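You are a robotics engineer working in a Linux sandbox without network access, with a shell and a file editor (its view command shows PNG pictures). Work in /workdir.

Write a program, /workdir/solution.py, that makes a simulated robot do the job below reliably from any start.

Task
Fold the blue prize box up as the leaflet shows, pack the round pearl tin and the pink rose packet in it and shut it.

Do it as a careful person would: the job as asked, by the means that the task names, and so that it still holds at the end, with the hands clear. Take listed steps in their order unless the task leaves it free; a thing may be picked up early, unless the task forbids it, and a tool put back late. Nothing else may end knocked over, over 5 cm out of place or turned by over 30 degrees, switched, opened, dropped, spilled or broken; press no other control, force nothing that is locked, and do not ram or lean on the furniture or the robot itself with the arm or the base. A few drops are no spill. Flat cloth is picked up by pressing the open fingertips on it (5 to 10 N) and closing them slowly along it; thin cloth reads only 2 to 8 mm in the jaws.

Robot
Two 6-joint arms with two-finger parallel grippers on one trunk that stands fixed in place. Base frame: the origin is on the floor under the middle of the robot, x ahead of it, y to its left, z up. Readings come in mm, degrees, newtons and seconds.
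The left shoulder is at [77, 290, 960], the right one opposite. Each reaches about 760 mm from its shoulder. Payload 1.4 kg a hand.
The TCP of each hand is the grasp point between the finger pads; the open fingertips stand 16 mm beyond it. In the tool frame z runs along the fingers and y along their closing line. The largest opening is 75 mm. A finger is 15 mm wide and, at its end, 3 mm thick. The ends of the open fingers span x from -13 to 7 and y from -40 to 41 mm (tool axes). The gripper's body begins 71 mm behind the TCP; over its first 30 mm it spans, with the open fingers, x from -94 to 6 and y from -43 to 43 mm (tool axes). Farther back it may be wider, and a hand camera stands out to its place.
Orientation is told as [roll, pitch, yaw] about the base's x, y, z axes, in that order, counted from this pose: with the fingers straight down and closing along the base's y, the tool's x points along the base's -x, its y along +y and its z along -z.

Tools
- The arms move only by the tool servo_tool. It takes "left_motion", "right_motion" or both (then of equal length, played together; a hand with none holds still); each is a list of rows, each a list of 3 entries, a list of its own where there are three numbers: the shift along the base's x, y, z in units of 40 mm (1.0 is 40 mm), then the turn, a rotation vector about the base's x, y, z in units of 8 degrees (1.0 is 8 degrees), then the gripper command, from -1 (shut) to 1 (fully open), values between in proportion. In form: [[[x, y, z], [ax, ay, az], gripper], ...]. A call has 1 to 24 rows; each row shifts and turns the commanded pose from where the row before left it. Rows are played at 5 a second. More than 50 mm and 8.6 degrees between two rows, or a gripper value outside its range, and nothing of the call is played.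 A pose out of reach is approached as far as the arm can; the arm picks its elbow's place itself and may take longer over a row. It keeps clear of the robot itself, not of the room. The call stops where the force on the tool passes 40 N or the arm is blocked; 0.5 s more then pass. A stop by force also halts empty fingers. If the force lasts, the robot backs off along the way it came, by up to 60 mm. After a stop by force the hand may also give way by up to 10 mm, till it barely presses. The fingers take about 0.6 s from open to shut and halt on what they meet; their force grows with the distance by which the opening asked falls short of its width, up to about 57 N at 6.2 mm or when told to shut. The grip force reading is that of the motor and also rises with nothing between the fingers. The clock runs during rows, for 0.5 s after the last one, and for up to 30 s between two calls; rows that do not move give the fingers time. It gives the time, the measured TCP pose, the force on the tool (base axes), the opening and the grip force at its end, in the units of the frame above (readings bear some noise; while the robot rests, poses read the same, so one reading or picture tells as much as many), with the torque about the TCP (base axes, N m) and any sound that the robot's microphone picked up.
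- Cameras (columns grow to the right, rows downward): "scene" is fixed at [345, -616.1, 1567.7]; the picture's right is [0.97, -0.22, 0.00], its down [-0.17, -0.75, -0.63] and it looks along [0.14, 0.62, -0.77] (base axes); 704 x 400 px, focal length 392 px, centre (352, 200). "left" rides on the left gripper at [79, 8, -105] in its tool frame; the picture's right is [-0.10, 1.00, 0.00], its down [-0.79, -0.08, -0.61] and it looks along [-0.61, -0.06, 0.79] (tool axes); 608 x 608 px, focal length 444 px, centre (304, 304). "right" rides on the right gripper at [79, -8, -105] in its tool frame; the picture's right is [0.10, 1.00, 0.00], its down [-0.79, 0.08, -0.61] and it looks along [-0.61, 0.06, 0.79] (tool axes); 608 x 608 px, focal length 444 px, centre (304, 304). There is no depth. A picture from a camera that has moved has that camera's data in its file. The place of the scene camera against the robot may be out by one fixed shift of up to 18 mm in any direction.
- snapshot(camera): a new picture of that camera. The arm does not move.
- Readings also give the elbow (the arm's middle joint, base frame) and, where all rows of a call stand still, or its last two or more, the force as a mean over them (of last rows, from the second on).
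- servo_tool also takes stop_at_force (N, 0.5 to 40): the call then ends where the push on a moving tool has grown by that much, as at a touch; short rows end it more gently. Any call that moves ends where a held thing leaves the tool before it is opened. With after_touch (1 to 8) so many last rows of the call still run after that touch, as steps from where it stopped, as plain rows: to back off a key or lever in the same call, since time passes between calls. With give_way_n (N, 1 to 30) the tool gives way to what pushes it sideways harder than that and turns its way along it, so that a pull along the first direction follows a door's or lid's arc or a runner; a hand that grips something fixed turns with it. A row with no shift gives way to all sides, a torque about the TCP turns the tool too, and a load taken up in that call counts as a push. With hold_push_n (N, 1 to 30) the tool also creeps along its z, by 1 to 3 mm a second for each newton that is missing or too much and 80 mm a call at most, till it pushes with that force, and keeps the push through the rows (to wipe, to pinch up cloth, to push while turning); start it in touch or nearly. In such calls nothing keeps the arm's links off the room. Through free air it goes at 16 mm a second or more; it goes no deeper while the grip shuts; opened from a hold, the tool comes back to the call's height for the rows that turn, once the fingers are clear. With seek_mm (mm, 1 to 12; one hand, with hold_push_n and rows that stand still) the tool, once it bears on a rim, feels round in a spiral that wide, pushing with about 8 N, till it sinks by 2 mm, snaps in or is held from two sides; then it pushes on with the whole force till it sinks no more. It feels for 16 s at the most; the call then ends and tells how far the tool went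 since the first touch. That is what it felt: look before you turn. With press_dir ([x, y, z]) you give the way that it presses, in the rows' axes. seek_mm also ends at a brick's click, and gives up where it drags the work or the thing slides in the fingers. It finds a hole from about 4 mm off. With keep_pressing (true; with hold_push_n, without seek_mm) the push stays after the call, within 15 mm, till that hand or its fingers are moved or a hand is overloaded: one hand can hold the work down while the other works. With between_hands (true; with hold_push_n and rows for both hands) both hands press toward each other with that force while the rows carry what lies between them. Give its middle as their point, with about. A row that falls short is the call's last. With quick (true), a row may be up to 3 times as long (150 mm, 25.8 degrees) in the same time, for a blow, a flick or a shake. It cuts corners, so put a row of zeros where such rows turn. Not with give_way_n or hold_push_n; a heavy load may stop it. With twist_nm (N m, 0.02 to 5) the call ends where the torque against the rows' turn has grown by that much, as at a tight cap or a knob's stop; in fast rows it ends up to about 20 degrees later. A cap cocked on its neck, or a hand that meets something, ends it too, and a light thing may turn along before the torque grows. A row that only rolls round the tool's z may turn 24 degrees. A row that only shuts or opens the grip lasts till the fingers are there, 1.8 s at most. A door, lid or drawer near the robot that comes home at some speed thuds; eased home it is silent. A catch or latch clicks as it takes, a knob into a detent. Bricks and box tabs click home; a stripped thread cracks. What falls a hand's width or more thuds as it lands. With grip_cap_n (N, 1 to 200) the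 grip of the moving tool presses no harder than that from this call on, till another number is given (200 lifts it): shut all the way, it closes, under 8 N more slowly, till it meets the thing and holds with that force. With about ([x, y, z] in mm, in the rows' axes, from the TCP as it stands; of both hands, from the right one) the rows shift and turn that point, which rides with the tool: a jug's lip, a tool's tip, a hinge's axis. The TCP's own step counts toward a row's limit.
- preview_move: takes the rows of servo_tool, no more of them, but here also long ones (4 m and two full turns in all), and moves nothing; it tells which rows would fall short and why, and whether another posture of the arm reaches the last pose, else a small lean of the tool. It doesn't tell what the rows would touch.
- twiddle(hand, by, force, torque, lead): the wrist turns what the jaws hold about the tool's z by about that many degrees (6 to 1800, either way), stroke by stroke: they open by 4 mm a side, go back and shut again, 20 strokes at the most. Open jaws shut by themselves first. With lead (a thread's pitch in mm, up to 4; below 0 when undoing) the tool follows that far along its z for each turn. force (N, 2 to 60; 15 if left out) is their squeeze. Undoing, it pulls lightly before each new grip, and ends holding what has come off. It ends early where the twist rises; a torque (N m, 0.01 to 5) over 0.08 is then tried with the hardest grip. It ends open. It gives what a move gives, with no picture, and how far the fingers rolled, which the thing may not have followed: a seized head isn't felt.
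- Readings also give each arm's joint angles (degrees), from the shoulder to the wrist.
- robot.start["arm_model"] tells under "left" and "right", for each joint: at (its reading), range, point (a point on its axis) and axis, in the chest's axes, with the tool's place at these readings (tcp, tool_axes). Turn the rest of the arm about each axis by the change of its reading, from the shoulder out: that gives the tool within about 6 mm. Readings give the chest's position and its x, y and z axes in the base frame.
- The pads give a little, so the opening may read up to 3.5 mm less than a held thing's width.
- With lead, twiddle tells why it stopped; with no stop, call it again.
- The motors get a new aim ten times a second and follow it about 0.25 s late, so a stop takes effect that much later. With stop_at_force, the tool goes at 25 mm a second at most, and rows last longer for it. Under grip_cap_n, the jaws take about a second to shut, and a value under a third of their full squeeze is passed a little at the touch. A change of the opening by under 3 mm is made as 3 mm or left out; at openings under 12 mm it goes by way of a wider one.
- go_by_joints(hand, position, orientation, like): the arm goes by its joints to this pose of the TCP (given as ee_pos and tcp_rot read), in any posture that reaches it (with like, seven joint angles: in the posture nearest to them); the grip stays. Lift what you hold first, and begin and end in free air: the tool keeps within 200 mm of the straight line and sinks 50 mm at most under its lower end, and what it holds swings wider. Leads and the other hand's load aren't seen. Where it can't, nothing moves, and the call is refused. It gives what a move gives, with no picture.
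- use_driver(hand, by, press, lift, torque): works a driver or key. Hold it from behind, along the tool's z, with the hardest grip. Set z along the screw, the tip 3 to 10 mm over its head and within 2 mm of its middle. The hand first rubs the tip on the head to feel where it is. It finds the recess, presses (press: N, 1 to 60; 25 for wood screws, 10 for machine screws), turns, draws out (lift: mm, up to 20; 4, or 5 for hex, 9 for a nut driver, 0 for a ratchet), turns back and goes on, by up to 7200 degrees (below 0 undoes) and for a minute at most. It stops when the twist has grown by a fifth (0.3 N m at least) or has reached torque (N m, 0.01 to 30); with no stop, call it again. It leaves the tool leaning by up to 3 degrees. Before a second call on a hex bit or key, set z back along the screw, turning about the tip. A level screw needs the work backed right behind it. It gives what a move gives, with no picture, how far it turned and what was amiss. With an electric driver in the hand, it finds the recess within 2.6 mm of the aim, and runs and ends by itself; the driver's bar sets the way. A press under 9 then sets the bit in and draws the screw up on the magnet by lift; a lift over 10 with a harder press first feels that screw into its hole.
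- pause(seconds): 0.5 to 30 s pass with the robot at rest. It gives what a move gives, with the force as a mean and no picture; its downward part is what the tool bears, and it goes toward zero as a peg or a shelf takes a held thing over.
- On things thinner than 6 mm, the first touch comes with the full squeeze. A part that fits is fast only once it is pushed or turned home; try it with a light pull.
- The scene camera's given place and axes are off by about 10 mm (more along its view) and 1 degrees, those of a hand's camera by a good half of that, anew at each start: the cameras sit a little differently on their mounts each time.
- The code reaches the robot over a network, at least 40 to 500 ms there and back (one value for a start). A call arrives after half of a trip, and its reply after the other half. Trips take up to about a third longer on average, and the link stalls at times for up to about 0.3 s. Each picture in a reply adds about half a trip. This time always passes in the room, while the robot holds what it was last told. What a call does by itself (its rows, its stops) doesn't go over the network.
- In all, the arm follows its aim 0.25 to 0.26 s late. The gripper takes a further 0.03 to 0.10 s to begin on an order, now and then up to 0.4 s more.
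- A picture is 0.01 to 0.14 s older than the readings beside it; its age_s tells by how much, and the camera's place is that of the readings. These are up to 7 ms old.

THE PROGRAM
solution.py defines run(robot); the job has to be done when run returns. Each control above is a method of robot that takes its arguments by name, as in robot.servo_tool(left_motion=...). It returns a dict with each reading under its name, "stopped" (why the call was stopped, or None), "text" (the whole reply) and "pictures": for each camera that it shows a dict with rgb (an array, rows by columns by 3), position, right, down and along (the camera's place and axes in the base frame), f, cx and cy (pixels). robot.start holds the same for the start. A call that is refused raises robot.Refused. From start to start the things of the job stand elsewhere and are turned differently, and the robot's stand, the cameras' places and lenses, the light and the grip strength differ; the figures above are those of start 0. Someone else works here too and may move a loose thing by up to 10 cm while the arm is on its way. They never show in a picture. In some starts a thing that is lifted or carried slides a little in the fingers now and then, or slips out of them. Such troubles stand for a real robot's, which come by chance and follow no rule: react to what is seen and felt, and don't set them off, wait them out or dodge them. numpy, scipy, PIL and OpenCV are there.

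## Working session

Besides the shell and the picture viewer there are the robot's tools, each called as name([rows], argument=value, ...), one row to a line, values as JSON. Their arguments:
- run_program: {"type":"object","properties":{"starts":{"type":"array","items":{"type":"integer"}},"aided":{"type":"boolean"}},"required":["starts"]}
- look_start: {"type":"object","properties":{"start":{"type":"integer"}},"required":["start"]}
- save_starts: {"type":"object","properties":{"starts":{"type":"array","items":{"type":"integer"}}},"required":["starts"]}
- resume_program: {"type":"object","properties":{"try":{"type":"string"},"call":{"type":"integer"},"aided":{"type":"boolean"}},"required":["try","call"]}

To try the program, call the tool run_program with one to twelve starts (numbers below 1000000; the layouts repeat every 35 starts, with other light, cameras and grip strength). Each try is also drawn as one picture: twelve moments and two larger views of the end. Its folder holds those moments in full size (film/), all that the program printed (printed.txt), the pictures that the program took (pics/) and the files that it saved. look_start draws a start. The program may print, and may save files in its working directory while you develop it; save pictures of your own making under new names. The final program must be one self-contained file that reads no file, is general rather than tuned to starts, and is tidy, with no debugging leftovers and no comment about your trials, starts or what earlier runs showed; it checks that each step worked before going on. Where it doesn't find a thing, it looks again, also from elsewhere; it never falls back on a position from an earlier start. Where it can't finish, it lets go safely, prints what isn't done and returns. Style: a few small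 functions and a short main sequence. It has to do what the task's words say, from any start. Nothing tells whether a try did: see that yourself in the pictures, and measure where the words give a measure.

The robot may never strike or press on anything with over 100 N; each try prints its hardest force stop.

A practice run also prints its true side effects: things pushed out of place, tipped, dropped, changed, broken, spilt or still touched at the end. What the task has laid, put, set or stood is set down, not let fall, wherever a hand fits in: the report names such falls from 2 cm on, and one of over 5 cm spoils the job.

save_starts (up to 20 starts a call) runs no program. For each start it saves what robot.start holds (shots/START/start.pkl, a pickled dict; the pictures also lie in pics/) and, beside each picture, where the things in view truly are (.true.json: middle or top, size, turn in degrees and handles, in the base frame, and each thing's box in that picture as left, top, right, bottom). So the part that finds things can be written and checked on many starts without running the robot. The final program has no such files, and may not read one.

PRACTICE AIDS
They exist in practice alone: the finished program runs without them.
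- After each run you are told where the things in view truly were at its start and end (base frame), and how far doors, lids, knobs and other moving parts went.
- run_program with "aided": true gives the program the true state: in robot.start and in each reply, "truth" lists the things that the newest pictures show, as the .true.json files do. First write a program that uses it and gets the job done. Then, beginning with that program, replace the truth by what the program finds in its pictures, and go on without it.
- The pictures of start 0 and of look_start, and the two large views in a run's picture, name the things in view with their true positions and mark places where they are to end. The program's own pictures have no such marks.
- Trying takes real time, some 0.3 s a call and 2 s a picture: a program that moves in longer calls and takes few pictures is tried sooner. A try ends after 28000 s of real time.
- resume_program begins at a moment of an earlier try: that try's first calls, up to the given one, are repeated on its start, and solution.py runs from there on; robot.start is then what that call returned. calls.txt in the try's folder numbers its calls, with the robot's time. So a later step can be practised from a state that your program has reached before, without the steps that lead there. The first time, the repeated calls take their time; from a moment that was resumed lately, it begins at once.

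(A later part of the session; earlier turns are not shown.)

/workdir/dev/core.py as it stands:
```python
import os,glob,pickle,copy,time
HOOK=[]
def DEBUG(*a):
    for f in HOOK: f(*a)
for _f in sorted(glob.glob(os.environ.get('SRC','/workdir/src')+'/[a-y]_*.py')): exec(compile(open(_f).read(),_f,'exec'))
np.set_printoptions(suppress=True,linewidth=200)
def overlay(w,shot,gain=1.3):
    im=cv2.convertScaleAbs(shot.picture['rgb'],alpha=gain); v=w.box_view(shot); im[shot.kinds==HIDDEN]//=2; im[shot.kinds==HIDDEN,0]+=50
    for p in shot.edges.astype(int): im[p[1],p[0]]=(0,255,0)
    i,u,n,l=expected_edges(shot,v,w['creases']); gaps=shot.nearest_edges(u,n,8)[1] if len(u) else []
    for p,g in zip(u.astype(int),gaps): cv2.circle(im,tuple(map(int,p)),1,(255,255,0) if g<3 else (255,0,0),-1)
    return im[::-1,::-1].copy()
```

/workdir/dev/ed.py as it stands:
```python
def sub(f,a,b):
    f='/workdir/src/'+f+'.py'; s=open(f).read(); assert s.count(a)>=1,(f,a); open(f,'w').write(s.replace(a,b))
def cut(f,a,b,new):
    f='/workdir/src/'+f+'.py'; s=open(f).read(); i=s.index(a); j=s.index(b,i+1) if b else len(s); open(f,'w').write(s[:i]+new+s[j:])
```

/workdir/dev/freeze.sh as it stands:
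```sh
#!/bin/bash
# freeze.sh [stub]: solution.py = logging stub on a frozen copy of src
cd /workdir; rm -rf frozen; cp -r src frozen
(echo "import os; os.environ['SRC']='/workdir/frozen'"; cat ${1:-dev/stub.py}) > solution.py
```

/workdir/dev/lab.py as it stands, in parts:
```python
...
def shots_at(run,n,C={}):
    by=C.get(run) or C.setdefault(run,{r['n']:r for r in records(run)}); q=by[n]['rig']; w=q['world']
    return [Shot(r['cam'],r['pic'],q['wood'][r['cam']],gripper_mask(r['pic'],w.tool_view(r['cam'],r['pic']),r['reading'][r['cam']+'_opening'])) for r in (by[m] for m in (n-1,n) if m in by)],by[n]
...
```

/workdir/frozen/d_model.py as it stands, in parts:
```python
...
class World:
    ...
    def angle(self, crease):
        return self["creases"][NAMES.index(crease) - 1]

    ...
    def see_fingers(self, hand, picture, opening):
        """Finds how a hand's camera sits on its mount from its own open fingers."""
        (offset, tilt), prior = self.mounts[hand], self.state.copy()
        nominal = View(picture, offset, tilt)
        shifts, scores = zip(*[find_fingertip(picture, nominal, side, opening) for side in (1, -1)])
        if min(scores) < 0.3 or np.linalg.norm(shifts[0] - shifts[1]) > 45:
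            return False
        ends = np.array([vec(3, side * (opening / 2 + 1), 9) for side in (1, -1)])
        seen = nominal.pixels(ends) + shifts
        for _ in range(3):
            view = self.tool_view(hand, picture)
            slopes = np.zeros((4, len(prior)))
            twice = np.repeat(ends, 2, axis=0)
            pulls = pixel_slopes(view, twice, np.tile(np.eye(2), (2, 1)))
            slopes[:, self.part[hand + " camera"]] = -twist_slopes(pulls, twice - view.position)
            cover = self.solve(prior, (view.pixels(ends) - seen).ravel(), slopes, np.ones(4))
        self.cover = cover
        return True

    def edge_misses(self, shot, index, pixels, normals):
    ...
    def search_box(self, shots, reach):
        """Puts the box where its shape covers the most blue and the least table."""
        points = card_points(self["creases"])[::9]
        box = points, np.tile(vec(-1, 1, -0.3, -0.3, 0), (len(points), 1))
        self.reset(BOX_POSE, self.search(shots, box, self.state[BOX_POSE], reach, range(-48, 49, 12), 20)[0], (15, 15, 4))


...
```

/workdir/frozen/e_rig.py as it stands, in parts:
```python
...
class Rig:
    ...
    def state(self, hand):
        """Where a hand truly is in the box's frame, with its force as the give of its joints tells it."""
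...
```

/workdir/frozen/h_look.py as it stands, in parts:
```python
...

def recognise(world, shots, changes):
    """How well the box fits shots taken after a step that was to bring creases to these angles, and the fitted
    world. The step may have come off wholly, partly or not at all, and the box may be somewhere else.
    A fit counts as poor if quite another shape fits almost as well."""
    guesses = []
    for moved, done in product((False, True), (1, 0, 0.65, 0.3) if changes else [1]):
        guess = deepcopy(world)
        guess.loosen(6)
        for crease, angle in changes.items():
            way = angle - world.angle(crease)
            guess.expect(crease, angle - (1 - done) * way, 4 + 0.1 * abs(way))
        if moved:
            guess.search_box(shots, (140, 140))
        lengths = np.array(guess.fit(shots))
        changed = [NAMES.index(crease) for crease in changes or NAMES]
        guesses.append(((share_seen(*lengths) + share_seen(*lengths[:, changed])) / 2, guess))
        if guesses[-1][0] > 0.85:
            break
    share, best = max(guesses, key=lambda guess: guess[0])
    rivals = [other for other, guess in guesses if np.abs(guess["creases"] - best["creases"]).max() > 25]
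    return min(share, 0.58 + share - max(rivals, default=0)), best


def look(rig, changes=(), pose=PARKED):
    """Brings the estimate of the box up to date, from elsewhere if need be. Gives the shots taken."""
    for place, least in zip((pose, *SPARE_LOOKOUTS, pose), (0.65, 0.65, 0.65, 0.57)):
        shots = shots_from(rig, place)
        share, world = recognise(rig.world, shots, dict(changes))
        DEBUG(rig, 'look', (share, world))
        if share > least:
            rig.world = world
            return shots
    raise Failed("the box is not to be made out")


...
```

```bash
cd /workdir; cat src/b_box.py src/c_vision.py
```

```text
# ---------------------------------------------------------------- the box

CARD = 2.6                      # thickness
HALF_X, HALF_Y, WALL = 91.5, 81.5, 48.0


def both_halves(*points):
    return list(points) + [(-x, y) for x, y in reversed(points)]


def cutting_pattern():
    """For each panel: its parent, the way it points from its crease, the crease's distance and its outline."""
    panels = {
        "floor": (None, X, 0, both_halves((91.5, -81.5), (91.5, 81.5))),
        "front": ("floor", Y, 81.5, both_halves((91.5, 81.5), (91.5, 130.3))),
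        "rim": ("front", Y, 129.5, both_halves((89, 129.5), (88.6, 136.5))),
        "inner": ("rim", Y, 136.5, both_halves((88.6, 136.5), (85.8, 182.4), (68.3, 182.4), (65.6, 185.4),
                                               (35.2, 185.4), (32.7, 182.4))),
        "back": ("floor", -Y, 81.6, both_halves((91.5, -130.4), (91.5, -81.5))),
        "lid": ("back", -Y, 129.7, both_halves((87.8, -283.2), (87.8, -129.7))),
        "flap": ("lid", -Y, 282.7, both_halves((70.4, -322.7), (82.2, -282.7)))}
    halves = {
        "side": ("floor", X, 91.5, [(91.5, -79), (139.4, -79), (139.4, 79), (91.5, 79)]),
        "front ear": ("side", Y, 78.1, [(94.8, 78), (137.5, 78), (137.5, 118.1), (127.5, 138.1), (94.8, 138.1)]),
        "back ear": ("side", -Y, 78.1, [(94.8, -78), (94.8, -133.7), (127.5, -133.7), (137.5, -113.8), (137.5, -78)]),
        "wing": ("lid", X, 87.0, [(87, -276.4), (126.9, -260.6), (126.9, -179.9), (115.9, -158.7), (102.8, -142.4),
                                  (87, -134.7)])}
    for where, flip in (("far ", 1), ("near ", -1)):
        for name, (parent, way, crease, outline) in halves.items():
            panels[where + name] = (where + parent if parent == "side" else parent, way * (flip, 1, 1), crease,
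                                    [(flip * x, y) for x, y in outline][::flip])
    return panels


PANELS = cutting_pattern()
NAMES = list(PANELS)
SLOTS = [[(x, 72.6), (x, 77.3), (x + 36.7, 77.3), (x + 36.7, 72.6)] for x in (32.0, -68.7)]


def carried_by():
    """Which creases (columns) move which panels (rows)."""
    table = np.eye(len(NAMES))
    for k, name in enumerate(NAMES[1:], 1):
        table[k] += table[NAMES.index(PANELS[name][0])]
    return table[:, 1:]


def pattern_map():
    """The flat card as a picture of panel numbers, a pixel a millimetre; -1 beside it."""
    picture = np.full((2 * PATTERN_REACH, 2 * PATTERN_REACH), -1, np.int32)
    for k, outline in [(k, PANELS[name][3]) for k, name in enumerate(NAMES)] + [(-1, slot) for slot in SLOTS]:
        cv2.fillPoly(picture, [np.round(np.add(outline, PATTERN_REACH)).astype(np.int32)], k)
    return picture


def panel_at(spots):
    cells = np.clip(np.round(spots[..., :2]) + PATTERN_REACH, 0, 2 * PATTERN_REACH - 1).astype(int)
    return PATTERN[cells[..., 1], cells[..., 0]]


def edge_samples():
    """Points on the upper and lower edges of all panels: panel, place and the step to the next one."""
    rows = []
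    for k, outline in [(k, PANELS[name][3]) for k, name in enumerate(NAMES)] + [(0, slot) for slot in SLOTS]:
        for a, b in zip(np.array(outline), np.roll(outline, -1, axis=0)):
            count = int(np.ceil(np.linalg.norm(b - a) / 2))
            rows += [(k, *(a + (b - a) * (i + 0.5) / count), z, *(b - a) / count, 0)
                     for i in range(count) for z in (0.1, CARD - 0.1)]
    rows = np.array(rows)
    return rows[:, 0].astype(int), rows[:, 1:4], rows[:, 4:]


def face_samples():
    """Points spread over the faces and edges of all panels: panel and place."""
    spots = grid(np.arange(-144, 145, 12), np.arange(-318, 186, 12), [CARD])
    panels = panel_at(spots)
    return np.r_[panels[panels >= 0], EDGE_PANEL[::13]], np.r_[spots[panels >= 0], EDGE_POINT[::13]]


CARRIED_BY = carried_by()
PATTERN_REACH = 330
PATTERN = pattern_map()
EDGE_PANEL, EDGE_POINT, EDGE_STEP = edge_samples()
EDGE_IS_CUT = panel_at(EDGE_POINT + 1.5 * unit(np.cross(EDGE_STEP, Z))) < 0
FACE_PANEL, FACE_POINT = face_samples()


def fold(angles):
    """For these crease angles: each panel's turn and shift, and each crease's direction and place."""
    turns, shifts, directions, points = [np.eye(3)], [np.zeros(3)], [], []
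    for name, angle in zip(NAMES[1:], angles):
        parent, way, crease, _ = PANELS[name]
        k, axis, point = NAMES.index(parent), np.cross(way, Z), way * crease + Z * CARD / 2
        directions.append(turns[k] @ axis)
        points.append(turns[k] @ point + shifts[k])
        turns.append(turns[k] @ turn(axis * angle))
        shifts.append(points[-1] - turns[-1] @ point)
    return [np.array(part) for part in (turns, shifts, directions, points)]


def card_points(angles, flat="floor"):
    """Points all over the folded card, while the panel named flat lies on the table."""
    turns, shifts = fold(angles)[:2]
    base = NAMES.index(flat)
    return (np.einsum("nij,nj->ni", turns[FACE_PANEL], FACE_POINT) + shifts[FACE_PANEL] - shifts[base]) @ turns[base]


def raised_card(angles, flat="floor", without=()):
    """Points on the parts of the card that stand off the table."""
    points = card_points(angles, flat)
    return points[(points[:, 2] > 12) & ~np.isin(FACE_PANEL, [NAMES.index(name) for name in without])]


def with_angles(angles, changes):
    return np.array([changes.get(name, angle) for name, angle in zip(NAMES[1:], angles)])


def on_panel(angles, name, spot, flat="floor"):
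    """Where a spot on a panel's outside is, which way the panel points and which way it folds,
    while the panel named flat lies on the table."""
    turns, shifts = fold(angles)[:2]
    k, base = NAMES.index(name), NAMES.index(flat)
    place = turns[k] @ vec(*spot, 0) + shifts[k] - shifts[base]
    return np.array([place, turns[k] @ PANELS[name][1], turns[k][:, 2]]) @ turns[base]


# ---------------------------------------------------------------- pictures

class View:
    """A pinhole camera at a known pose."""

    def __init__(self, picture, position, axes):
        self.position, self.axes = position, axes
        self.focal, self.centre = picture["f"], vec(picture["cx"], picture["cy"])

    def local(self, points):
        return (points - self.position) @ self.axes

    def pixels(self, points):
        local = self.local(points)
        return local[..., :2] / np.maximum(local[..., 2:], 1.0) * self.focal + self.centre

    def rays(self, pixels):
        return unit(np.c_[(pixels - self.centre) / self.focal, np.ones(len(pixels))] @ self.axes.T)


def given_pose(picture):
    axes = np.array([picture["right"], picture["down"], picture["along"]]).T
    return np.array(picture["position"], float), Rotation.from_matrix(axes).as_matrix()


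def camera_mount(start, hand):
    """The pose of a hand's camera in the tool frame, as the robot gives it."""
    (position, axes), tool = given_pose(start["pictures"][hand]), tool_axes(*start[hand + "_tcp_rot"])
    return tool.T @ (position - start[hand + "_ee_pos"]), tool.T @ axes


def sample(image, pixels):
    pixels = (np.asarray(pixels) - 0.5).astype(np.float32)
    if pixels.ndim == 2:
        return sample(image, pixels[None] + 0.5)[0] if len(pixels) else np.zeros((0,) + image.shape[2:])
    return cv2.remap(image, pixels, None, cv2.INTER_LINEAR, borderMode=cv2.BORDER_REPLICATE)


def smooth(picture, sigma=0.9):
    return cv2.GaussianBlur(picture["rgb"].astype(np.float32), (0, 0), sigma)


def tint_of(rgb):
    """Red and blue against green, which is much the same in light and shade."""
    logs = np.log(rgb + 4)
    return logs[..., ::2] - logs[..., 1:2]


def wood_tint(picture):
    """The tint that a camera gives the table, from a picture that shows much of it."""
    rgb = smooth(picture).reshape(-1, 3)
    tints = tint_of(rgb[rgb[:, 0] > np.median(rgb[:, 0])])
    warmth = tints[:, 0] - tints[:, 1]
    return np.median(tints[warmth > np.percentile(warmth, 95) - 0.22], axis=0)


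def ridge_points(image, least):
    """Places and uphill directions of the steps in a one-channel image."""
    gx, gy = cv2.Sobel(image, -1, 1, 0) / 8, cv2.Sobel(image, -1, 0, 1) / 8
    slope = np.hypot(gx, gy)
    found = cv2.Canny((gx * 16).astype(np.int16), (gy * 16).astype(np.int16), 16 * least, 24 * least, L2gradient=True)
    v, u = np.nonzero(np.pad(found[3:-3, 3:-3], 3))
    v, u = v[::len(v) // 30000 + 1], u[::len(v) // 30000 + 1]
    pixels, normals = np.c_[u, v] + 0.5, unit(np.c_[gx[v, u], gy[v, u]])
    before, at, after = sample(slope, pixels - normals), slope[v, u], sample(slope, pixels + normals)
    peak = np.clip(0.5 * (before - after) / np.minimum(before - 2 * at + after, -1e-3), -1, 1)
    return pixels + normals * peak[:, None], normals


def gripper_mask(picture, view, opening):
    """The pixels that a hand hides from its own camera, whose view is given in the tool frame."""
    finger = vec((6, 0, 16), (-3, 0, 16), (6, 3, 16), (6, 0, -71), (6, 26, -71), (-85, 0, -71), (-85, 26, -71))
    parts = [(finger + Y * opening / 2) * (1, side, 1) for side in (1, -1)] + [grid((-94, 6), (-200, 200), (-57, -110))]
    mask = np.zeros(picture["rgb"].shape[:2], np.uint8)
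    for corners in parts:
        cv2.fillConvexPoly(mask, cv2.convexHull(view.pixels(corners).astype(np.int32)), 1)
    return np.pad(cv2.dilate(mask, np.ones((17, 17), np.uint8))[4:-4, 4:-4], 4, constant_values=1) > 0


WOOD, BLUE, PINK, PALE, HIDDEN = range(5)
TINTS = np.float32([(0, 0), (-0.57, 0.68), (0.12, 0.45), (-0.16, 0.3)])     # as against that of the wood


class Shot:
    """A hand camera's picture, with the kind of surface at each pixel and the places where blue card ends.
    Small blue patches are taken for the leaflet's drawings."""

    def __init__(self, hand, picture, wood, hidden):
        self.hand, self.picture = hand, picture
        rgb = smooth(picture)
        unlike = np.linalg.norm((tint_of(rgb) - wood)[:, :, None] - TINTS, axis=-1)
        self.kinds = np.where(hidden, HIDDEN, np.argmin(unlike * (1.5, 1, 1, 1), axis=-1)).astype(np.uint8)
        pixels, normals = ridge_points(rgb[..., 0] - 0.6 * rgb[..., 2], 1.5)
        inside = np.min([sample(unlike[..., BLUE], pixels - k * normals) for k in (2.5, 5, 8)], axis=0)
        outside = np.max([sample(unlike[..., BLUE], pixels + k * normals) for k in (1, 2.5)], axis=0)
        _, patches, sizes, _ = cv2.connectedComponentsWithStats(np.uint8(self.kinds == BLUE))
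        specks = sizes[:, cv2.CC_STAT_AREA] < 0.12 * np.max(sizes[1:, cv2.CC_STAT_AREA], initial=0)
        drawn = sample(np.float32(specks[patches] | hidden), pixels - 3 * normals) > 0.5
        keep = (inside < 0.25) & (outside > np.maximum(inside + 0.15, 0.25)) & ~drawn
        self.edges, self.normals = pixels[keep], normals[keep]

    def kind_at(self, pixels):
        cells = np.clip(pixels, 0, np.subtract(self.kinds.shape[::-1], 1)).astype(int)
        return self.kinds[cells[..., 1], cells[..., 0]]

    def nearest_edges(self, pixels, normals, lever):
        """For each expected bit of edge, the nearest seen one that faces the same way, and how far off it is."""
        seen = np.r_[np.c_[self.edges, self.normals * lever], [[1e4] * 4]]
        gaps, nearest = cKDTree(seen).query(np.c_[pixels, normals * lever])
        return seen[nearest, :2], gaps


def card_depths(eye, rays, turns, shifts):
    """How far each ray goes till it meets the folded card."""
    depths = np.full(len(rays), np.inf)
    for k, (frame, shift) in enumerate(zip(turns, shifts)):
        start, ways = (eye - shift) @ frame, rays @ frame
        for height in (0, CARD):
            lengths = (height - start[2]) / (ways[:, 2] + 1e-12)
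            hit = (lengths > 0) & (panel_at(start + lengths[:, None] * ways) == k)
            depths[hit] = np.minimum(depths, lengths)[hit]
    return depths


def expected_edges(shot, view, angles):
    """The edge samples at which blue should end in a view, against the background or against a raw cut edge:
    indices, pixels, outward directions and lengths."""
    turns, shifts = fold(angles)[:2]
    frames = turns[EDGE_PANEL]
    points = np.einsum("nij,nj->ni", frames, EDGE_POINT) + shifts[EDGE_PANEL]
    steps = np.einsum("nij,nj->ni", frames, EDGE_STEP)
    cut, face = unit(np.cross(steps, frames[:, :, 2])), frames[:, :, 2] * np.sign(EDGE_POINT[:, 2:] - 1)
    sight, pixels = view.position - points, view.pixels(points)
    cut_shows, face_shows = np.sum(sight * cut, axis=1) > 0, np.sum(sight * face, axis=1) > 0
    along = view.pixels(points + steps) - pixels
    normals = unit(along)[:, ::-1] * (1, -1)
    widths = np.sum((view.pixels(points - CARD * face) - pixels) * normals, axis=1)
    outward = np.sign(np.sum((view.pixels(points + cut + face) - pixels) * normals, axis=1))
    outward = np.where(cut_shows & face_shows, np.sign(widths), outward)
    index = np.flatnonzero((cut_shows | face_shows) & (shot.kind_at(pixels) != HIDDEN))
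    beyond = pixels[index] + (2.5 * outward[:, None] * normals)[index]
    depths = card_depths(view.position, view.rays(beyond), turns, shifts)
    outline = np.isinf(depths) & (cut_shows != face_shows)[index]
    raw = (EDGE_IS_CUT & cut_shows & (np.abs(widths) > 1.3) & (points[:, 2] > 12))[index] & np.isfinite(depths)
    raw[raw] = card_depths(view.position, -sight[index[raw]], turns, shifts) > 0.992
    normals = normals[index] * np.where(outline, outward[index], np.sign(widths[index]))[:, None]
    index = index[outline | raw]
    return index, pixels[index], normals[outline | raw], np.linalg.norm(along[index], axis=1)


def find_fingertip(picture, view, side, opening, reach=48):
    """How far a finger's end is from where a view in the tool frame expects it (pixels), and how clear it is."""
    corners = vec((6, 6.6, -4), (6, 2.4, 15), (6, 1.6, 16), (6, 0, 16), (-3, 0, 16), (-23, 0, -4))
    corners = view.pixels((corners + Y * opening / 2) * (1, side, 1))
    shade = np.log(smooth(picture) + 8)
    gx, gy = cv2.Sobel(shade, -1, 1, 0) / 8, cv2.Sobel(shade, -1, 0, 1) / 8
    shifts = np.stack(np.meshgrid(*[np.arange(-reach, reach, 0.5)] * 2), axis=-1)
    scores = []
    for a, b in zip(corners, corners[1:]):
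        normal = unit(b - a)[::-1] * (1, -1)
        for point in np.linspace(a, b, int(np.linalg.norm(b - a) / 3) + 4)[1:-1]:
            step = sample(gx, shifts + point) * normal[0] + sample(gy, shifts + point) * normal[1]
            along = sample(gx, shifts + point) * normal[1] - sample(gy, shifts + point) * normal[0]
            excess = np.maximum(np.linalg.norm(step, axis=-1) - np.linalg.norm(along, axis=-1), 0)
            scores.append(np.sqrt(excess))
    score = np.mean(scores, axis=0)
    best = np.unravel_index(np.argmax(score), score.shape)
    return shifts[best], score[best]
```

```bash
cd /workdir/dev; python - <<'EOF'
from ed import *
sub('h_look','def recognise(world, shots, changes):','def recognise(world, shots, changes, reach=140):')
sub('h_look','''and the box may be somewhere else.''','''and the box may have moved within a reach.''')
sub('h_look','guess.search_box(shots, (140, 140))','guess.search_box(shots, (reach, reach))')
sub('h_look','''    for place, least in zip((pose, *SPARE_LOOKOUTS, pose), (0.65, 0.65, 0.65, 0.57)):''','''    for place, reach, least in zip((pose, *SPARE_LOOKOUTS, pose), (140, 140, 260, 260), (0.65, 0.65, 0.65, 0.57)):''')
sub('h_look','recognise(rig.world, shots, dict(changes))','recognise(rig.world, shots, dict(changes), reach)')
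sub('d_model','''> 45:
            return False
''','''> 45:
            return
''')
sub('d_model','''        self.cover = cover
        return True
''','''        self.cover = cover
''')
EOF
python - <<'EOF'
from lab import *
shots,r=shots_at('104_start66',517); w=r['rig']['world']; t=time.time()
s,g=recognise(w,shots,dict(back=44,lid=11),260); print(round(s,2),g.state[BOX_POSE].round(),g.angle('back').round(),round(time.time()-t,1))
EOF
cd ..; bash dev/freeze.sh; cat solution.py
```

```text
0.11 [287. 144. -12.] 18.0 2.3
import os; os.environ['SRC']='/workdir/frozen'
import sys; sys.path.insert(0,'/workdir/dev')
from lab import *
def run(robot):
    play(Rig(Spy(robot)),STEPS)
```

run_program(starts=[76,78,79,80,82,83,84,85,86,87,88,89], aided=true)

```text
start 76: the program ran to its end; ended at 889 s after 441 calls; force stops 0; side effects: none; picture: runs/105_start76/film.png
truly, at the start (base frame, mm): blue prize box middle [426.0, 33.0, 751.0], turned 157.0 degrees; round pearl tin middle [474.0, 305.0, 760.0], turned -132.0 degrees; blue prize box inside top [425.0, 31.0, 753.0], turned 157.0 degrees; pink rose packet middle [572.0, -250.0, 760.0], turned 158.0 degrees; blue prize box right side middle [319.0, 78.0, 751.0], turned to 0.0 degrees (shut 90.0, open 0.0); blue prize box right front ear middle [362.0, 177.0, 751.0], turned to -0.0 degrees (shut 90.0, open 0.0); blue prize box back wall middle [384.0, -65.0, 751.0], turned to -0.0 degrees (shut 90.0, open 0.0); blue prize box lid middle [345.0, -157.0, 751.0], turned to -0.0 degrees (shut 90.0, open 0.0); blue prize box right lid wing middle [247.0, -118.0, 751.0], turned to 0.0 degrees (shut 90.0, open 0.0); blue prize box right back ear middle [278.0, -19.0, 751.0], turned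 to 0.0 degrees (shut 90.0, open 0.0); blue prize box lid flap middle [307.0, -245.0, 751.0], turned to 0.0 degrees (shut 90.0, open 0.0); blue prize box front wall middle [467.0, 130.0, 751.0], turned to -0.0 degrees (shut 90.0, open 0.0); blue prize box left lid wing middle [441.0, -201.0, 751.0], turned to 0.0 degrees (shut 90.0, open 0.0); blue prize box wall top middle [478.0, 155.0, 751.0], turned to -0.0 degrees (shut 90.0, open 0.0); blue prize box left back ear middle [491.0, -109.0, 751.0], turned to 0.0 degrees (shut 90.0, open 0.0); blue prize box inner wall middle [489.0, 180.0, 751.0], turned to -0.0 degrees (shut 90.0, open 0.0)
truly, at the end (base frame, mm): blue prize box middle [392.0, 84.0, 751.0], turned 180.0 degrees; blue prize box wall top middle [392.0, 163.0, 800.0], turned to 80.9 degrees (shut 90.0, open 0.0); blue prize box front wall middle [392.0, 166.0, 776.0], turned to 89.5 degrees (shut 90.0, open 0.0); blue prize box inner wall middle [392.0, 159.0, 777.0], turned to 98.2 degrees (shut 90.0, open 0.0); blue prize box lid middle [392.0, 77.0, 796.0], turned to 94.9 degrees (shut 90.0, open 0.0); blue prize box right side middle [300.0, 85.0, 776.0], turned to 89.9 degrees (shut 90.0, open 0.0); blue prize box right lid wing middle [307.0, 80.0, 778.0], turned to 97.7 degrees (shut 90.0, open 0.0); blue prize box left side middle [483.0, 84.0, 776.0], turned to 89.7 degrees (shut 90.0, open 0.0); blue prize box back wall middle [391.0, 2.0, 776.0], turned to 87.6 degrees (shut 90.0, open 0.0)
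truly, parts that move: blue prize box right side turns from 90 (shut) to 0 (open) degrees: 0 at the start, -2.8 to 142.3 on the way, 89.9 at the end; blue prize box right front ear turns from 90 (shut) to 0 (open) degrees: -0 at the start, -16.7 to 149.4 on the way, 89.6 at the end; blue prize box back wall turns from 90 (shut) to 0 (open) degrees: -0 at the start, -1.3 to 90.5 on the way, 87.6 at the end; blue prize box lid turns from 90 (shut) to 0 (open) degrees: -0 at the start, -1.5 to 94.9 on the way, 94.9 at the end; blue prize box right lid wing turns from 90 (shut) to 0 (open) degrees: 0 at the start, 0 to 167 on the way, 97.7 at the end; blue prize box right back ear turns from 90 (shut) to 0 (open) degrees: 0 at the start, -16.7 to 148.1 on the way, 89.4 at the end; blue prize box lid flap turns from 90 (shut) to 0 (open) degrees: 0 at the start, 0 to 123.1 on the way, 84.9 at the end; blue prize box front wall turns from 90 (shut) to 0 (open) degrees: -0 at the start, -0 to 90.8 on the way, 89.5 at the end

start 78: the program ran to its end; ended at 936 s after 464 calls; force stops 1, the hardest at 40 N; side effects: none; picture: runs/105_start78/film.png
truly, at the start (base frame, mm): blue prize box middle [492.0, -114.0, 751.0], turned -179.0 degrees; round pearl tin middle [446.0, 141.0, 760.0], turned 119.0 degrees; blue prize box inside top [492.0, -116.0, 753.0], turned -179.0 degrees; pink rose packet middle [599.0, -521.0, 760.0], turned -9.0 degrees; blue prize box right front ear middle [375.0, -8.0, 751.0], turned to -0.0 degrees (shut 90.0, open 0.0); blue prize box right side middle [376.0, -116.0, 751.0], turned to 0.0 degrees (shut 90.0, open 0.0); blue prize box wall top middle [490.0, 19.0, 751.0], turned to -0.0 degrees (shut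 90.0, open 0.0); blue prize box inner wall middle [490.0, 46.0, 751.0], turned to 0.0 degrees (shut 90.0, open 0.0); blue prize box front wall middle [491.0, -8.0, 751.0], turned to -0.0 degrees (shut 90.0, open 0.0); blue prize box right back ear middle [378.0, -221.0, 751.0], turned to 0.0 degrees (shut 90.0, open 0.0); blue prize box right lid wing middle [390.0, -325.0, 751.0], turned to 0.0 degrees (shut 90.0, open 0.0); blue prize box lid flap middle [496.0, -416.0, 751.0], turned to 0.0 degrees (shut 90.0, open 0.0); blue prize box back wall middle [494.0, -220.0, 751.0], turned to -0.0 degrees (shut 90.0, open 0.0); blue prize box left front ear middle [606.0, -5.0, 751.0], turned to -0.0 degrees (shut 90.0, open 0.0); blue prize box lid middle [495.0, -320.0, 751.0], turned to 0.0 degrees (shut 90.0, open 0.0); blue prize box left side middle [608.0, -112.0, 751.0], turned to 0.0 degrees (shut 90.0, open 0.0)
truly, at the end (base frame, mm): blue prize box middle [433.0, 86.0, 751.0], turned -180.0 degrees; blue prize box wall top middle [432.0, 164.0, 800.0], turned to 81.0 degrees (shut 90.0, open 0.0); blue prize box right front ear middle [370.0, 164.0, 776.0], turned to 89.6 degrees (shut 90.0, open 0.0); blue prize box front wall middle [432.0, 168.0, 776.0], turned to 89.5 degrees (shut 90.0, open 0.0); blue prize box inner wall middle [432.0, 161.0, 777.0], turned to 98.0 degrees (shut 90.0, open 0.0); blue prize box right side middle [341.0, 85.0, 776.0], turned to 89.5 degrees (shut 90.0, open 0.0); blue prize box right lid wing middle [348.0, 81.0, 779.0], turned to 94.5 degrees (shut 90.0, open 0.0); blue prize box lid middle [433.0, 79.0, 798.0], turned to 93.9 degrees (shut 90.0, open 0.0); blue prize box left side middle [525.0, 87.0, 776.0],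 turned to 89.4 degrees (shut 90.0, open 0.0); blue prize box right back ear middle [369.0, 7.0, 776.0], turned to 89.6 degrees (shut 90.0, open 0.0); blue prize box back wall middle [434.0, 3.0, 776.0], turned to 87.5 degrees (shut 90.0, open 0.0)
truly, parts that move: blue prize box right front ear turns from 90 (shut) to 0 (open) degrees: -0 at the start, -10.3 to 149.9 on the way, 89.6 at the end; blue prize box right side turns from 90 (shut) to 0 (open) degrees: 0 at the start, -2.3 to 139.5 on the way, 89.5 at the end; blue prize box wall top turns from 90 (shut) to 0 (open) degrees: -0 at the start, -0.1 to 98.3 on the way, 81 at the end; blue prize box inner wall turns from 90 (shut) to 0 (open) degrees: 0 at the start, 0 to 108.6 on the way, 98 at the end; blue prize box front wall turns from 90 (shut) to 0 (open) degrees: -0 at the start, -0.1 to 90.7 on the way, 89.5 at the end; blue prize box right back ear turns from 90 (shut) to 0 (open) degrees: 0 at the start, -10.3 to 148.8 on the way, 89.6 at the end; blue prize box right lid wing turns from 90 (shut) to 0 (open) degrees: 0 at the start, -2.1 to 161.2 on the way, 94.5 at the end; blue prize box lid flap turns from 90 (shut) to 0 (open) degrees: 0 at the start, 0 to 123.7 on the way, 85.9 at the end

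start 79: the program ran to its end; ended at 779 s after 439 calls; force stops 0; side effects: none; picture: runs/105_start79/film.png
truly, at the start (base frame, mm): blue prize box middle [413.0, 5.0, 751.0], turned 28.0 degrees; round pearl tin middle [596.0, 328.0, 760.0], turned -4.0 degrees; blue prize box inside top [412.0, 6.0, 753.0], turned 28.0 degrees; pink rose packet middle [465.0, -373.0, 760.0], turned -134.0 degrees; blue prize box left front ear middle [360.0, -144.0, 751.0], turned to -0.0 degrees (shut 90.0, open 0.0); blue prize box left side middle [310.0, -48.0, 751.0], turned to 0.0 degrees (shut 90.0, open 0.0); blue prize box front wall middle [462.0, -89.0, 751.0], turned to -0.0 degrees (shut 90.0, open 0.0); blue prize box wall top middle [474.0, -113.0, 751.0], turned to -0.0 degrees (shut 90.0, open 0.0); blue prize box left back ear middle [262.0, 45.0, 751.0], turned to 0.0 degrees (shut 90.0, open 0.0); blue prize box inner wall middle [487.0, -137.0, 751.0], turned to -0.0 degrees (shut 90.0, open 0.0); blue prize box back wall middle [364.0, 99.0, 751.0], turned to -0.0 degrees (shut 90.0, open 0.0); blue prize box lid flap middle [273.0, 273.0, 751.0], turned to 0.0 degrees (shut 90.0, open 0.0); blue prize box right front ear middle [565.0, -37.0, 751.0], turned to -0.0 degrees (shut 90.0, open 0.0); blue prize box right side middle [515.0, 58.0, 751.0], turned to 0.0 degrees (shut 90.0, open 0.0); blue prize box left lid wing middle [223.0, 142.0, 751.0], turned to 0.0 degrees (shut 90.0, open 0.0); blue prize box right lid wing middle [410.0, 239.0, 751.0], turned to 0.0 degrees (shut 90.0, open 0.0)
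truly, at the end (base frame, mm): blue prize box middle [387.0, -82.0, 751.0], turned 3.0 degrees; blue prize box inside top [387.0, -81.0, 753.0], turned 3.0 degrees; blue prize box wall top middle [391.0, -161.0, 800.0], turned to 80.8 degrees (shut 90.0, open 0.0); blue prize box front wall middle [391.0, -164.0, 776.0], turned to 89.5 degrees (shut 90.0, open 0.0); blue prize box inner wall middle [390.0, -157.0, 777.0], turned to 98.2 degrees (shut 90.0, open 0.0); blue prize box lid flap middle [390.0, -153.0, 780.0], turned to 87.1 degrees (shut 90.0, open 0.0); blue prize box lid middle [387.0, -75.0, 800.0], turned to 92.6 degrees (shut 90.0, open 0.0); blue prize box left lid wing middle [302.0, -82.0, 781.0], turned to 94.6 degrees (shut 90.0, open 0.0); blue prize box left side middle [295.0, -86.0, 776.0], turned to 89.2 degrees (shut 90.0, open 0.0); blue prize box right side middle [479.0, -78.0, 776.0], turned to 89.2 degrees (shut 90.0, open 0.0); blue prize box back wall middle [384.0, 0.0, 776.0], turned to 87.4 degrees (shut 90.0, open 0.0)
truly, parts that move: blue prize box left front ear turns from 90 (shut) to 0 (open) degrees: -0 at the start, -6.1 to 152.9 on the way, 89.6 at the end; blue prize box left side turns from 90 (shut) to 0 (open) degrees: 0 at the start, -0.1 to 137.5 on the way, 89.2 at the end; blue prize box front wall turns from 90 (shut) to 0 (open) degrees: -0 at the start, -0 to 90.8 on the way, 89.5 at the end; blue prize box wall top turns from 90 (shut) to 0 (open) degrees: -0 at the start, -0 to 98.1 on the way, 80.8 at the end; blue prize box left back ear turns from 90 (shut) to 0 (open) degrees: 0 at the start, -6.1 to 146.5 on the way, 89.6 at the end; blue prize box inner wall turns from 90 (shut) to 0 (open) degrees: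 -0 at the start, -0 to 101 on the way, 98.2 at the end; blue prize box back wall turns from 90 (shut) to 0 (open) degrees: -0 at the start, -1.2 to 90.5 on the way, 87.4 at the end; blue prize box lid flap turns from 90 (shut) to 0 (open) degrees: 0 at the start, 0 to 123.1 on the way, 87.1 at the end

start 80: the program ran to its end; ended at 812 s after 450 calls; force stops 0; side effects: none; picture: runs/105_start80/film.png
truly, at the start (base frame, mm): blue prize box middle [405.0, -90.0, 751.0], turned -179.0 degrees; round pearl tin middle [398.0, 238.0, 760.0], turned -131.0 degrees; blue prize box inside top [405.0, -92.0, 753.0], turned -179.0 degrees; pink rose packet middle [374.0, -522.0, 760.0], turned -18.0 degrees; blue prize box right front ear middle [288.0, 16.0, 751.0], turned to -0.0 degrees (shut 90.0, open 0.0); blue prize box right lid wing middle [302.0, -301.0, 751.0], turned to 0.0 degrees (shut 90.0, open 0.0); blue prize box right back ear middle [290.0, -197.0, 751.0], turned to 0.0 degrees (shut 90.0, open 0.0); blue prize box lid middle [407.0, -296.0, 751.0], turned to 0.0 degrees (shut 90.0, open 0.0); blue prize box back wall middle [406.0, -196.0, 751.0], turned to -0.0 degrees (shut 90.0, open 0.0); blue prize box wall top middle [403.0, 43.0, 751.0], turned to -0.0 degrees (shut 90.0, open 0.0); blue prize box inner wall middle [403.0, 70.0, 751.0], turned to 0.0 degrees (shut 90.0, open 0.0); blue prize box front wall middle [403.0, 16.0, 751.0], turned to -0.0 degrees (shut 90.0, open 0.0); blue prize box right side middle [289.0, -91.0, 751.0], turned to 0.0 degrees (shut 90.0, open 0.0); blue prize box lid flap middle [408.0, -392.0, 751.0], turned to 0.0 degrees (shut 90.0, open 0.0); blue prize box left lid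 wing middle [512.0, -298.0, 751.0], turned to 0.0 degrees (shut 90.0, open 0.0); blue prize box left back ear middle [521.0, -194.0, 751.0], turned to 0.0 degrees (shut 90.0, open 0.0)
truly, at the end (base frame, mm): blue prize box middle [397.0, 79.0, 751.0], turned 176.0 degrees; blue prize box wall top middle [402.0, 158.0, 800.0], turned to 79.2 degrees (shut 90.0, open 0.0); blue prize box front wall middle [403.0, 161.0, 776.0], turned to 89.5 degrees (shut 90.0, open 0.0); blue prize box inner wall middle [402.0, 154.0, 777.0], turned to 99.8 degrees (shut 90.0, open 0.0); blue prize box lid middle [396.0, 72.0, 796.0], turned to 94.8 degrees (shut 90.0, open 0.0); blue prize box right side middle [305.0, 86.0, 776.0], turned to 89.6 degrees (shut 90.0, open 0.0); blue prize box right lid wing middle [313.0, 81.0, 778.0], turned to 98.7 degrees (shut 90.0, open 0.0); blue prize box left side middle [488.0, 73.0, 776.0], turned to 89.6 degrees (shut 90.0, open 0.0); blue prize box back wall middle [391.0, -3.0, 776.0], turned to 87.6 degrees (shut 90.0, open 0.0); box leaflet middle [663.0, -21.0, 883.0], turned -93.0 degrees
truly, parts that move: blue prize box right front ear turns from 90 (shut) to 0 (open) degrees: -0 at the start, -17.5 to 148.9 on the way, 89.6 at the end; blue prize box right lid wing turns from 90 (shut) to 0 (open) degrees: 0 at the start, 0 to 168.7 on the way, 98.7 at the end; blue prize box right back ear turns from 90 (shut) to 0 (open) degrees: 0 at the start, -17.5 to 150.2 on the way, 89.6 at the end; blue prize box lid turns from 90 (shut) to 0 (open) degrees: 0 at the start, -1.2 to 94.8 on the way, 94.8 at the end; blue prize box back wall turns from 90 (shut) to 0 (open) degrees: -0 at the start, -1.2 to 90.5 on the way,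 87.6 at the end; blue prize box wall top turns from 90 (shut) to 0 (open) degrees: -0 at the start, -0 to 97.1 on the way, 79.2 at the end; blue prize box inner wall turns from 90 (shut) to 0 (open) degrees: 0 at the start, 0 to 109.4 on the way, 99.8 at the end; blue prize box front wall turns from 90 (shut) to 0 (open) degrees: -0 at the start, -0.2 to 90.7 on the way, 89.5 at the end

start 82: the program ran to its end; ended at 848 s after 445 calls; force stops 1, the hardest at 40 N; side effects: none; picture: runs/105_start82/film.png
truly, at the start (base frame, mm): blue prize box middle [505.0, -108.0, 751.0], turned -15.0 degrees; round pearl tin middle [565.0, 336.0, 760.0], turned 26.0 degrees; blue prize box inside top [505.0, -107.0, 753.0], turned -15.0 degrees; pink rose packet middle [591.0, -391.0, 760.0], turned 118.0 degrees; blue prize box inner wall middle [464.0, -263.0, 751.0], turned to 0.0 degrees (shut 90.0, open 0.0); blue prize box left lid wing middle [456.0, 121.0, 751.0], turned to 0.0 degrees (shut 90.0, open 0.0); blue prize box left front ear middle [366.0, -183.0, 751.0], turned to -0.0 degrees (shut 90.0, open 0.0); blue prize box wall top middle [471.0, -237.0, 751.0], turned to -0.0 degrees (shut 90.0, open 0.0); blue prize box lid flap middle [582.0, 184.0, 751.0], turned to 0.0 degrees (shut 90.0, open 0.0); blue prize box front wall middle [478.0, -211.0, 751.0], turned to -0.0 degrees (shut 90.0, open 0.0)
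truly, at the end (base frame, mm): blue prize box middle [435.0, -80.0, 751.0], turned 2.0 degrees; blue prize box wall top middle [438.0, -158.0, 800.0], turned to 80.4 degrees (shut 90.0, open 0.0); blue prize box left front ear middle [375.0, -161.0, 776.0], turned to 89.6 degrees (shut 90.0, open 0.0); blue prize box front wall middle [438.0, -162.0, 776.0], turned to 89.5 degrees (shut 90.0, open 0.0); blue prize box inner wall middle [437.0, -155.0, 777.0], turned to 98.6 degrees (shut 90.0, open 0.0); blue prize box left side middle [343.0, -83.0, 776.0], turned to 89.7 degrees (shut 90.0, open 0.0); blue prize box left lid wing middle [348.0, -79.0, 779.0], turned to 92.7 degrees (shut 90.0, open 0.0); blue prize box lid middle [434.0, -73.0, 797.0], turned to 94.2 degrees (shut 90.0, open 0.0); blue prize box right side middle [526.0, -76.0, 776.0], turned to 89.5 degrees (shut 90.0, open 0.0); blue prize box back wall middle [432.0, 3.0, 776.0], turned to 87.5 degrees (shut 90.0, open 0.0)
truly, parts that move: blue prize box inner wall turns from 90 (shut) to 0 (open) degrees: 0 at the start, 0 to 101.1 on the way, 98.6 at the end; blue prize box left lid wing turns from 90 (shut) to 0 (open) degrees: 0 at the start, -1.8 to 157.7 on the way, 92.7 at the end; blue prize box left front ear turns from 90 (shut) to 0 (open) degrees: -0 at the start, -15.6 to 152 on the way, 89.6 at the end; blue prize box wall top turns from 90 (shut) to 0 (open) degrees: -0 at the start, -0 to 98.1 on the way, 80.4 at the end; blue prize box lid flap turns from 90 (shut) to 0 (open) degrees: 0 at the start, 0 to 116.4 on the way, 85.5 at the end; blue prize box front wall turns from 90 (shut) to 0 (open) degrees: -0 at the start, -0 to 90.7 on the way, 89.5 at the end; blue prize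 box left side turns from 90 (shut) to 0 (open) degrees: 0 at the start, -2.2 to 141.8 on the way, 89.7 at the end; blue prize box right front ear turns from 90 (shut) to 0 (open) degrees: -0 at the start, -10.8 to 148.4 on the way, 89.6 at the end

start 83: the program ran to its end; ended at 896 s after 413 calls; force stops 0; side effects: none; picture: runs/105_start83/film.png
truly, at the start (base frame, mm): blue prize box middle [426.0, 100.0, 751.0], turned 173.0 degrees; round pearl tin middle [486.0, 336.0, 760.0], turned 73.0 degrees; blue prize box inside top [426.0, 98.0, 753.0], turned 173.0 degrees; pink rose packet middle [449.0, -298.0, 760.0], turned 44.0 degrees; blue prize box right side middle [311.0, 115.0, 751.0], turned to 0.0 degrees (shut 90.0, open 0.0); blue prize box right front ear middle [325.0, 221.0, 751.0], turned to -0.0 degrees (shut 90.0, open 0.0); blue prize box right back ear middle [298.0, 10.0, 751.0], turned to 0.0 degrees (shut 90.0, open 0.0); blue prize box front wall middle [439.0, 205.0, 751.0], turned to -0.0 degrees (shut 90.0, open 0.0); blue prize box wall top middle [443.0, 232.0, 751.0], turned to -0.0 degrees (shut 90.0, open 0.0); blue prize box inner wall middle [446.0, 259.0, 751.0], turned to 0.0 degrees (shut 90.0, open 0.0); blue prize box back wall middle [413.0, -5.0, 751.0], turned to -0.0 degrees (shut 90.0, open 0.0); blue prize box lid flap middle [388.0, -200.0, 751.0], turned to 0.0 degrees (shut 90.0, open 0.0); blue prize box right lid wing middle [295.0, -94.0, 751.0], turned to 0.0 degrees (shut 90.0, open 0.0); blue prize box left side middle [541.0, 86.0, 751.0], turned to 0.0 degrees (shut 90.0, open 0.0); blue prize box left front ear middle [554.0, 192.0, 751.0], turned to -0.0 degrees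 (shut 90.0, open 0.0); blue prize box lid middle [400.0, -104.0, 751.0], turned to 0.0 degrees (shut 90.0, open 0.0)
truly, at the end (base frame, mm): blue prize box middle [386.0, 88.0, 751.0], turned 179.0 degrees; blue prize box wall top middle [387.0, 166.0, 800.0], turned to 79.7 degrees (shut 90.0, open 0.0); blue prize box front wall middle [387.0, 170.0, 776.0], turned to 89.5 degrees (shut 90.0, open 0.0); blue prize box inner wall middle [387.0, 163.0, 777.0], turned to 99.3 degrees (shut 90.0, open 0.0); blue prize box lid middle [386.0, 81.0, 797.0], turned to 94.2 degrees (shut 90.0, open 0.0); blue prize box right side middle [294.0, 90.0, 776.0], turned to 89.5 degrees (shut 90.0, open 0.0); blue prize box left side middle [477.0, 86.0, 776.0], turned to 89.5 degrees (shut 90.0, open 0.0); blue prize box back wall middle [384.0, 5.0, 776.0], turned to 87.6 degrees (shut 90.0, open 0.0); cotton craft rag middle [628.0, -622.0, 951.0], its own corners [[742.0, -512.0, 951.0], [524.0, -506.0, 951.0], [518.0, -726.0, 951.0], [736.0, -732.0, 951.0]], 100% lying open
truly, parts that move: blue prize box right side turns from 90 (shut) to 0 (open) degrees: 0 at the start, -3.5 to 141.7 on the way, 89.5 at the end; blue prize box right front ear turns from 90 (shut) to 0 (open) degrees: -0 at the start, -14.9 to 151.3 on the way, 89.6 at the end; blue prize box right back ear turns from 90 (shut) to 0 (open) degrees: 0 at the start, -14.9 to 153.6 on the way, 88 at the end; blue prize box front wall turns from 90 (shut) to 0 (open) degrees: -0 at the start, -0 to 90.9 on the way, 89.5 at the end; blue prize box wall top turns from 90 (shut) to 0 (open) degrees: -0 at the start, -0 to 96.4 on the way, 79.7 at the end; blue prize box inner wall turns from 90 (shut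) to 0 (open) degrees: 0 at the start, 0 to 106.2 on the way, 99.3 at the end; blue prize box back wall turns from 90 (shut) to 0 (open) degrees: -0 at the start, -1.2 to 90.5 on the way, 87.6 at the end; blue prize box lid flap turns from 90 (shut) to 0 (open) degrees: 0 at the start, 0 to 124.7 on the way, 85.5 at the end

start 84: the program ran to its end; ended at 714 s after 401 calls; force stops 0; side effects: none; picture: runs/105_start84/film.png
truly, at the start (base frame, mm): blue prize box middle [479.0, 1.0, 751.0], turned -163.0 degrees; round pearl tin middle [628.0, 170.0, 760.0], turned 159.0 degrees; blue prize box inside top [480.0, -1.0, 753.0], turned -163.0 degrees; pink rose packet middle [505.0, -481.0, 760.0], turned -101.0 degrees; blue prize box inner wall middle [433.0, 154.0, 751.0], turned to 0.0 degrees (shut 90.0, open 0.0); cotton craft rag middle [628.0, -772.0, 951.0], its own corners [[742.0, -662.0, 951.0], [524.0, -656.0, 951.0], [518.0, -876.0, 951.0], [735.0, -882.0, 951.0]], 100% lying open; blue prize box right lid wing middle [439.0, -230.0, 751.0], turned to 0.0 degrees (shut 90.0, open 0.0); blue prize box wall top middle [440.0, 128.0, 751.0], turned to -0.0 degrees (shut 90.0, open 0.0); blue prize box lid flap middle [567.0, -288.0, 751.0], turned to 0.0 degrees (shut 90.0, open 0.0); blue prize box right front ear middle [337.0, 70.0, 751.0], turned to -0.0 degrees (shut 90.0, open 0.0); blue prize box front wall middle [448.0, 102.0, 751.0], turned to -0.0 degrees (shut 90.0, open 0.0)
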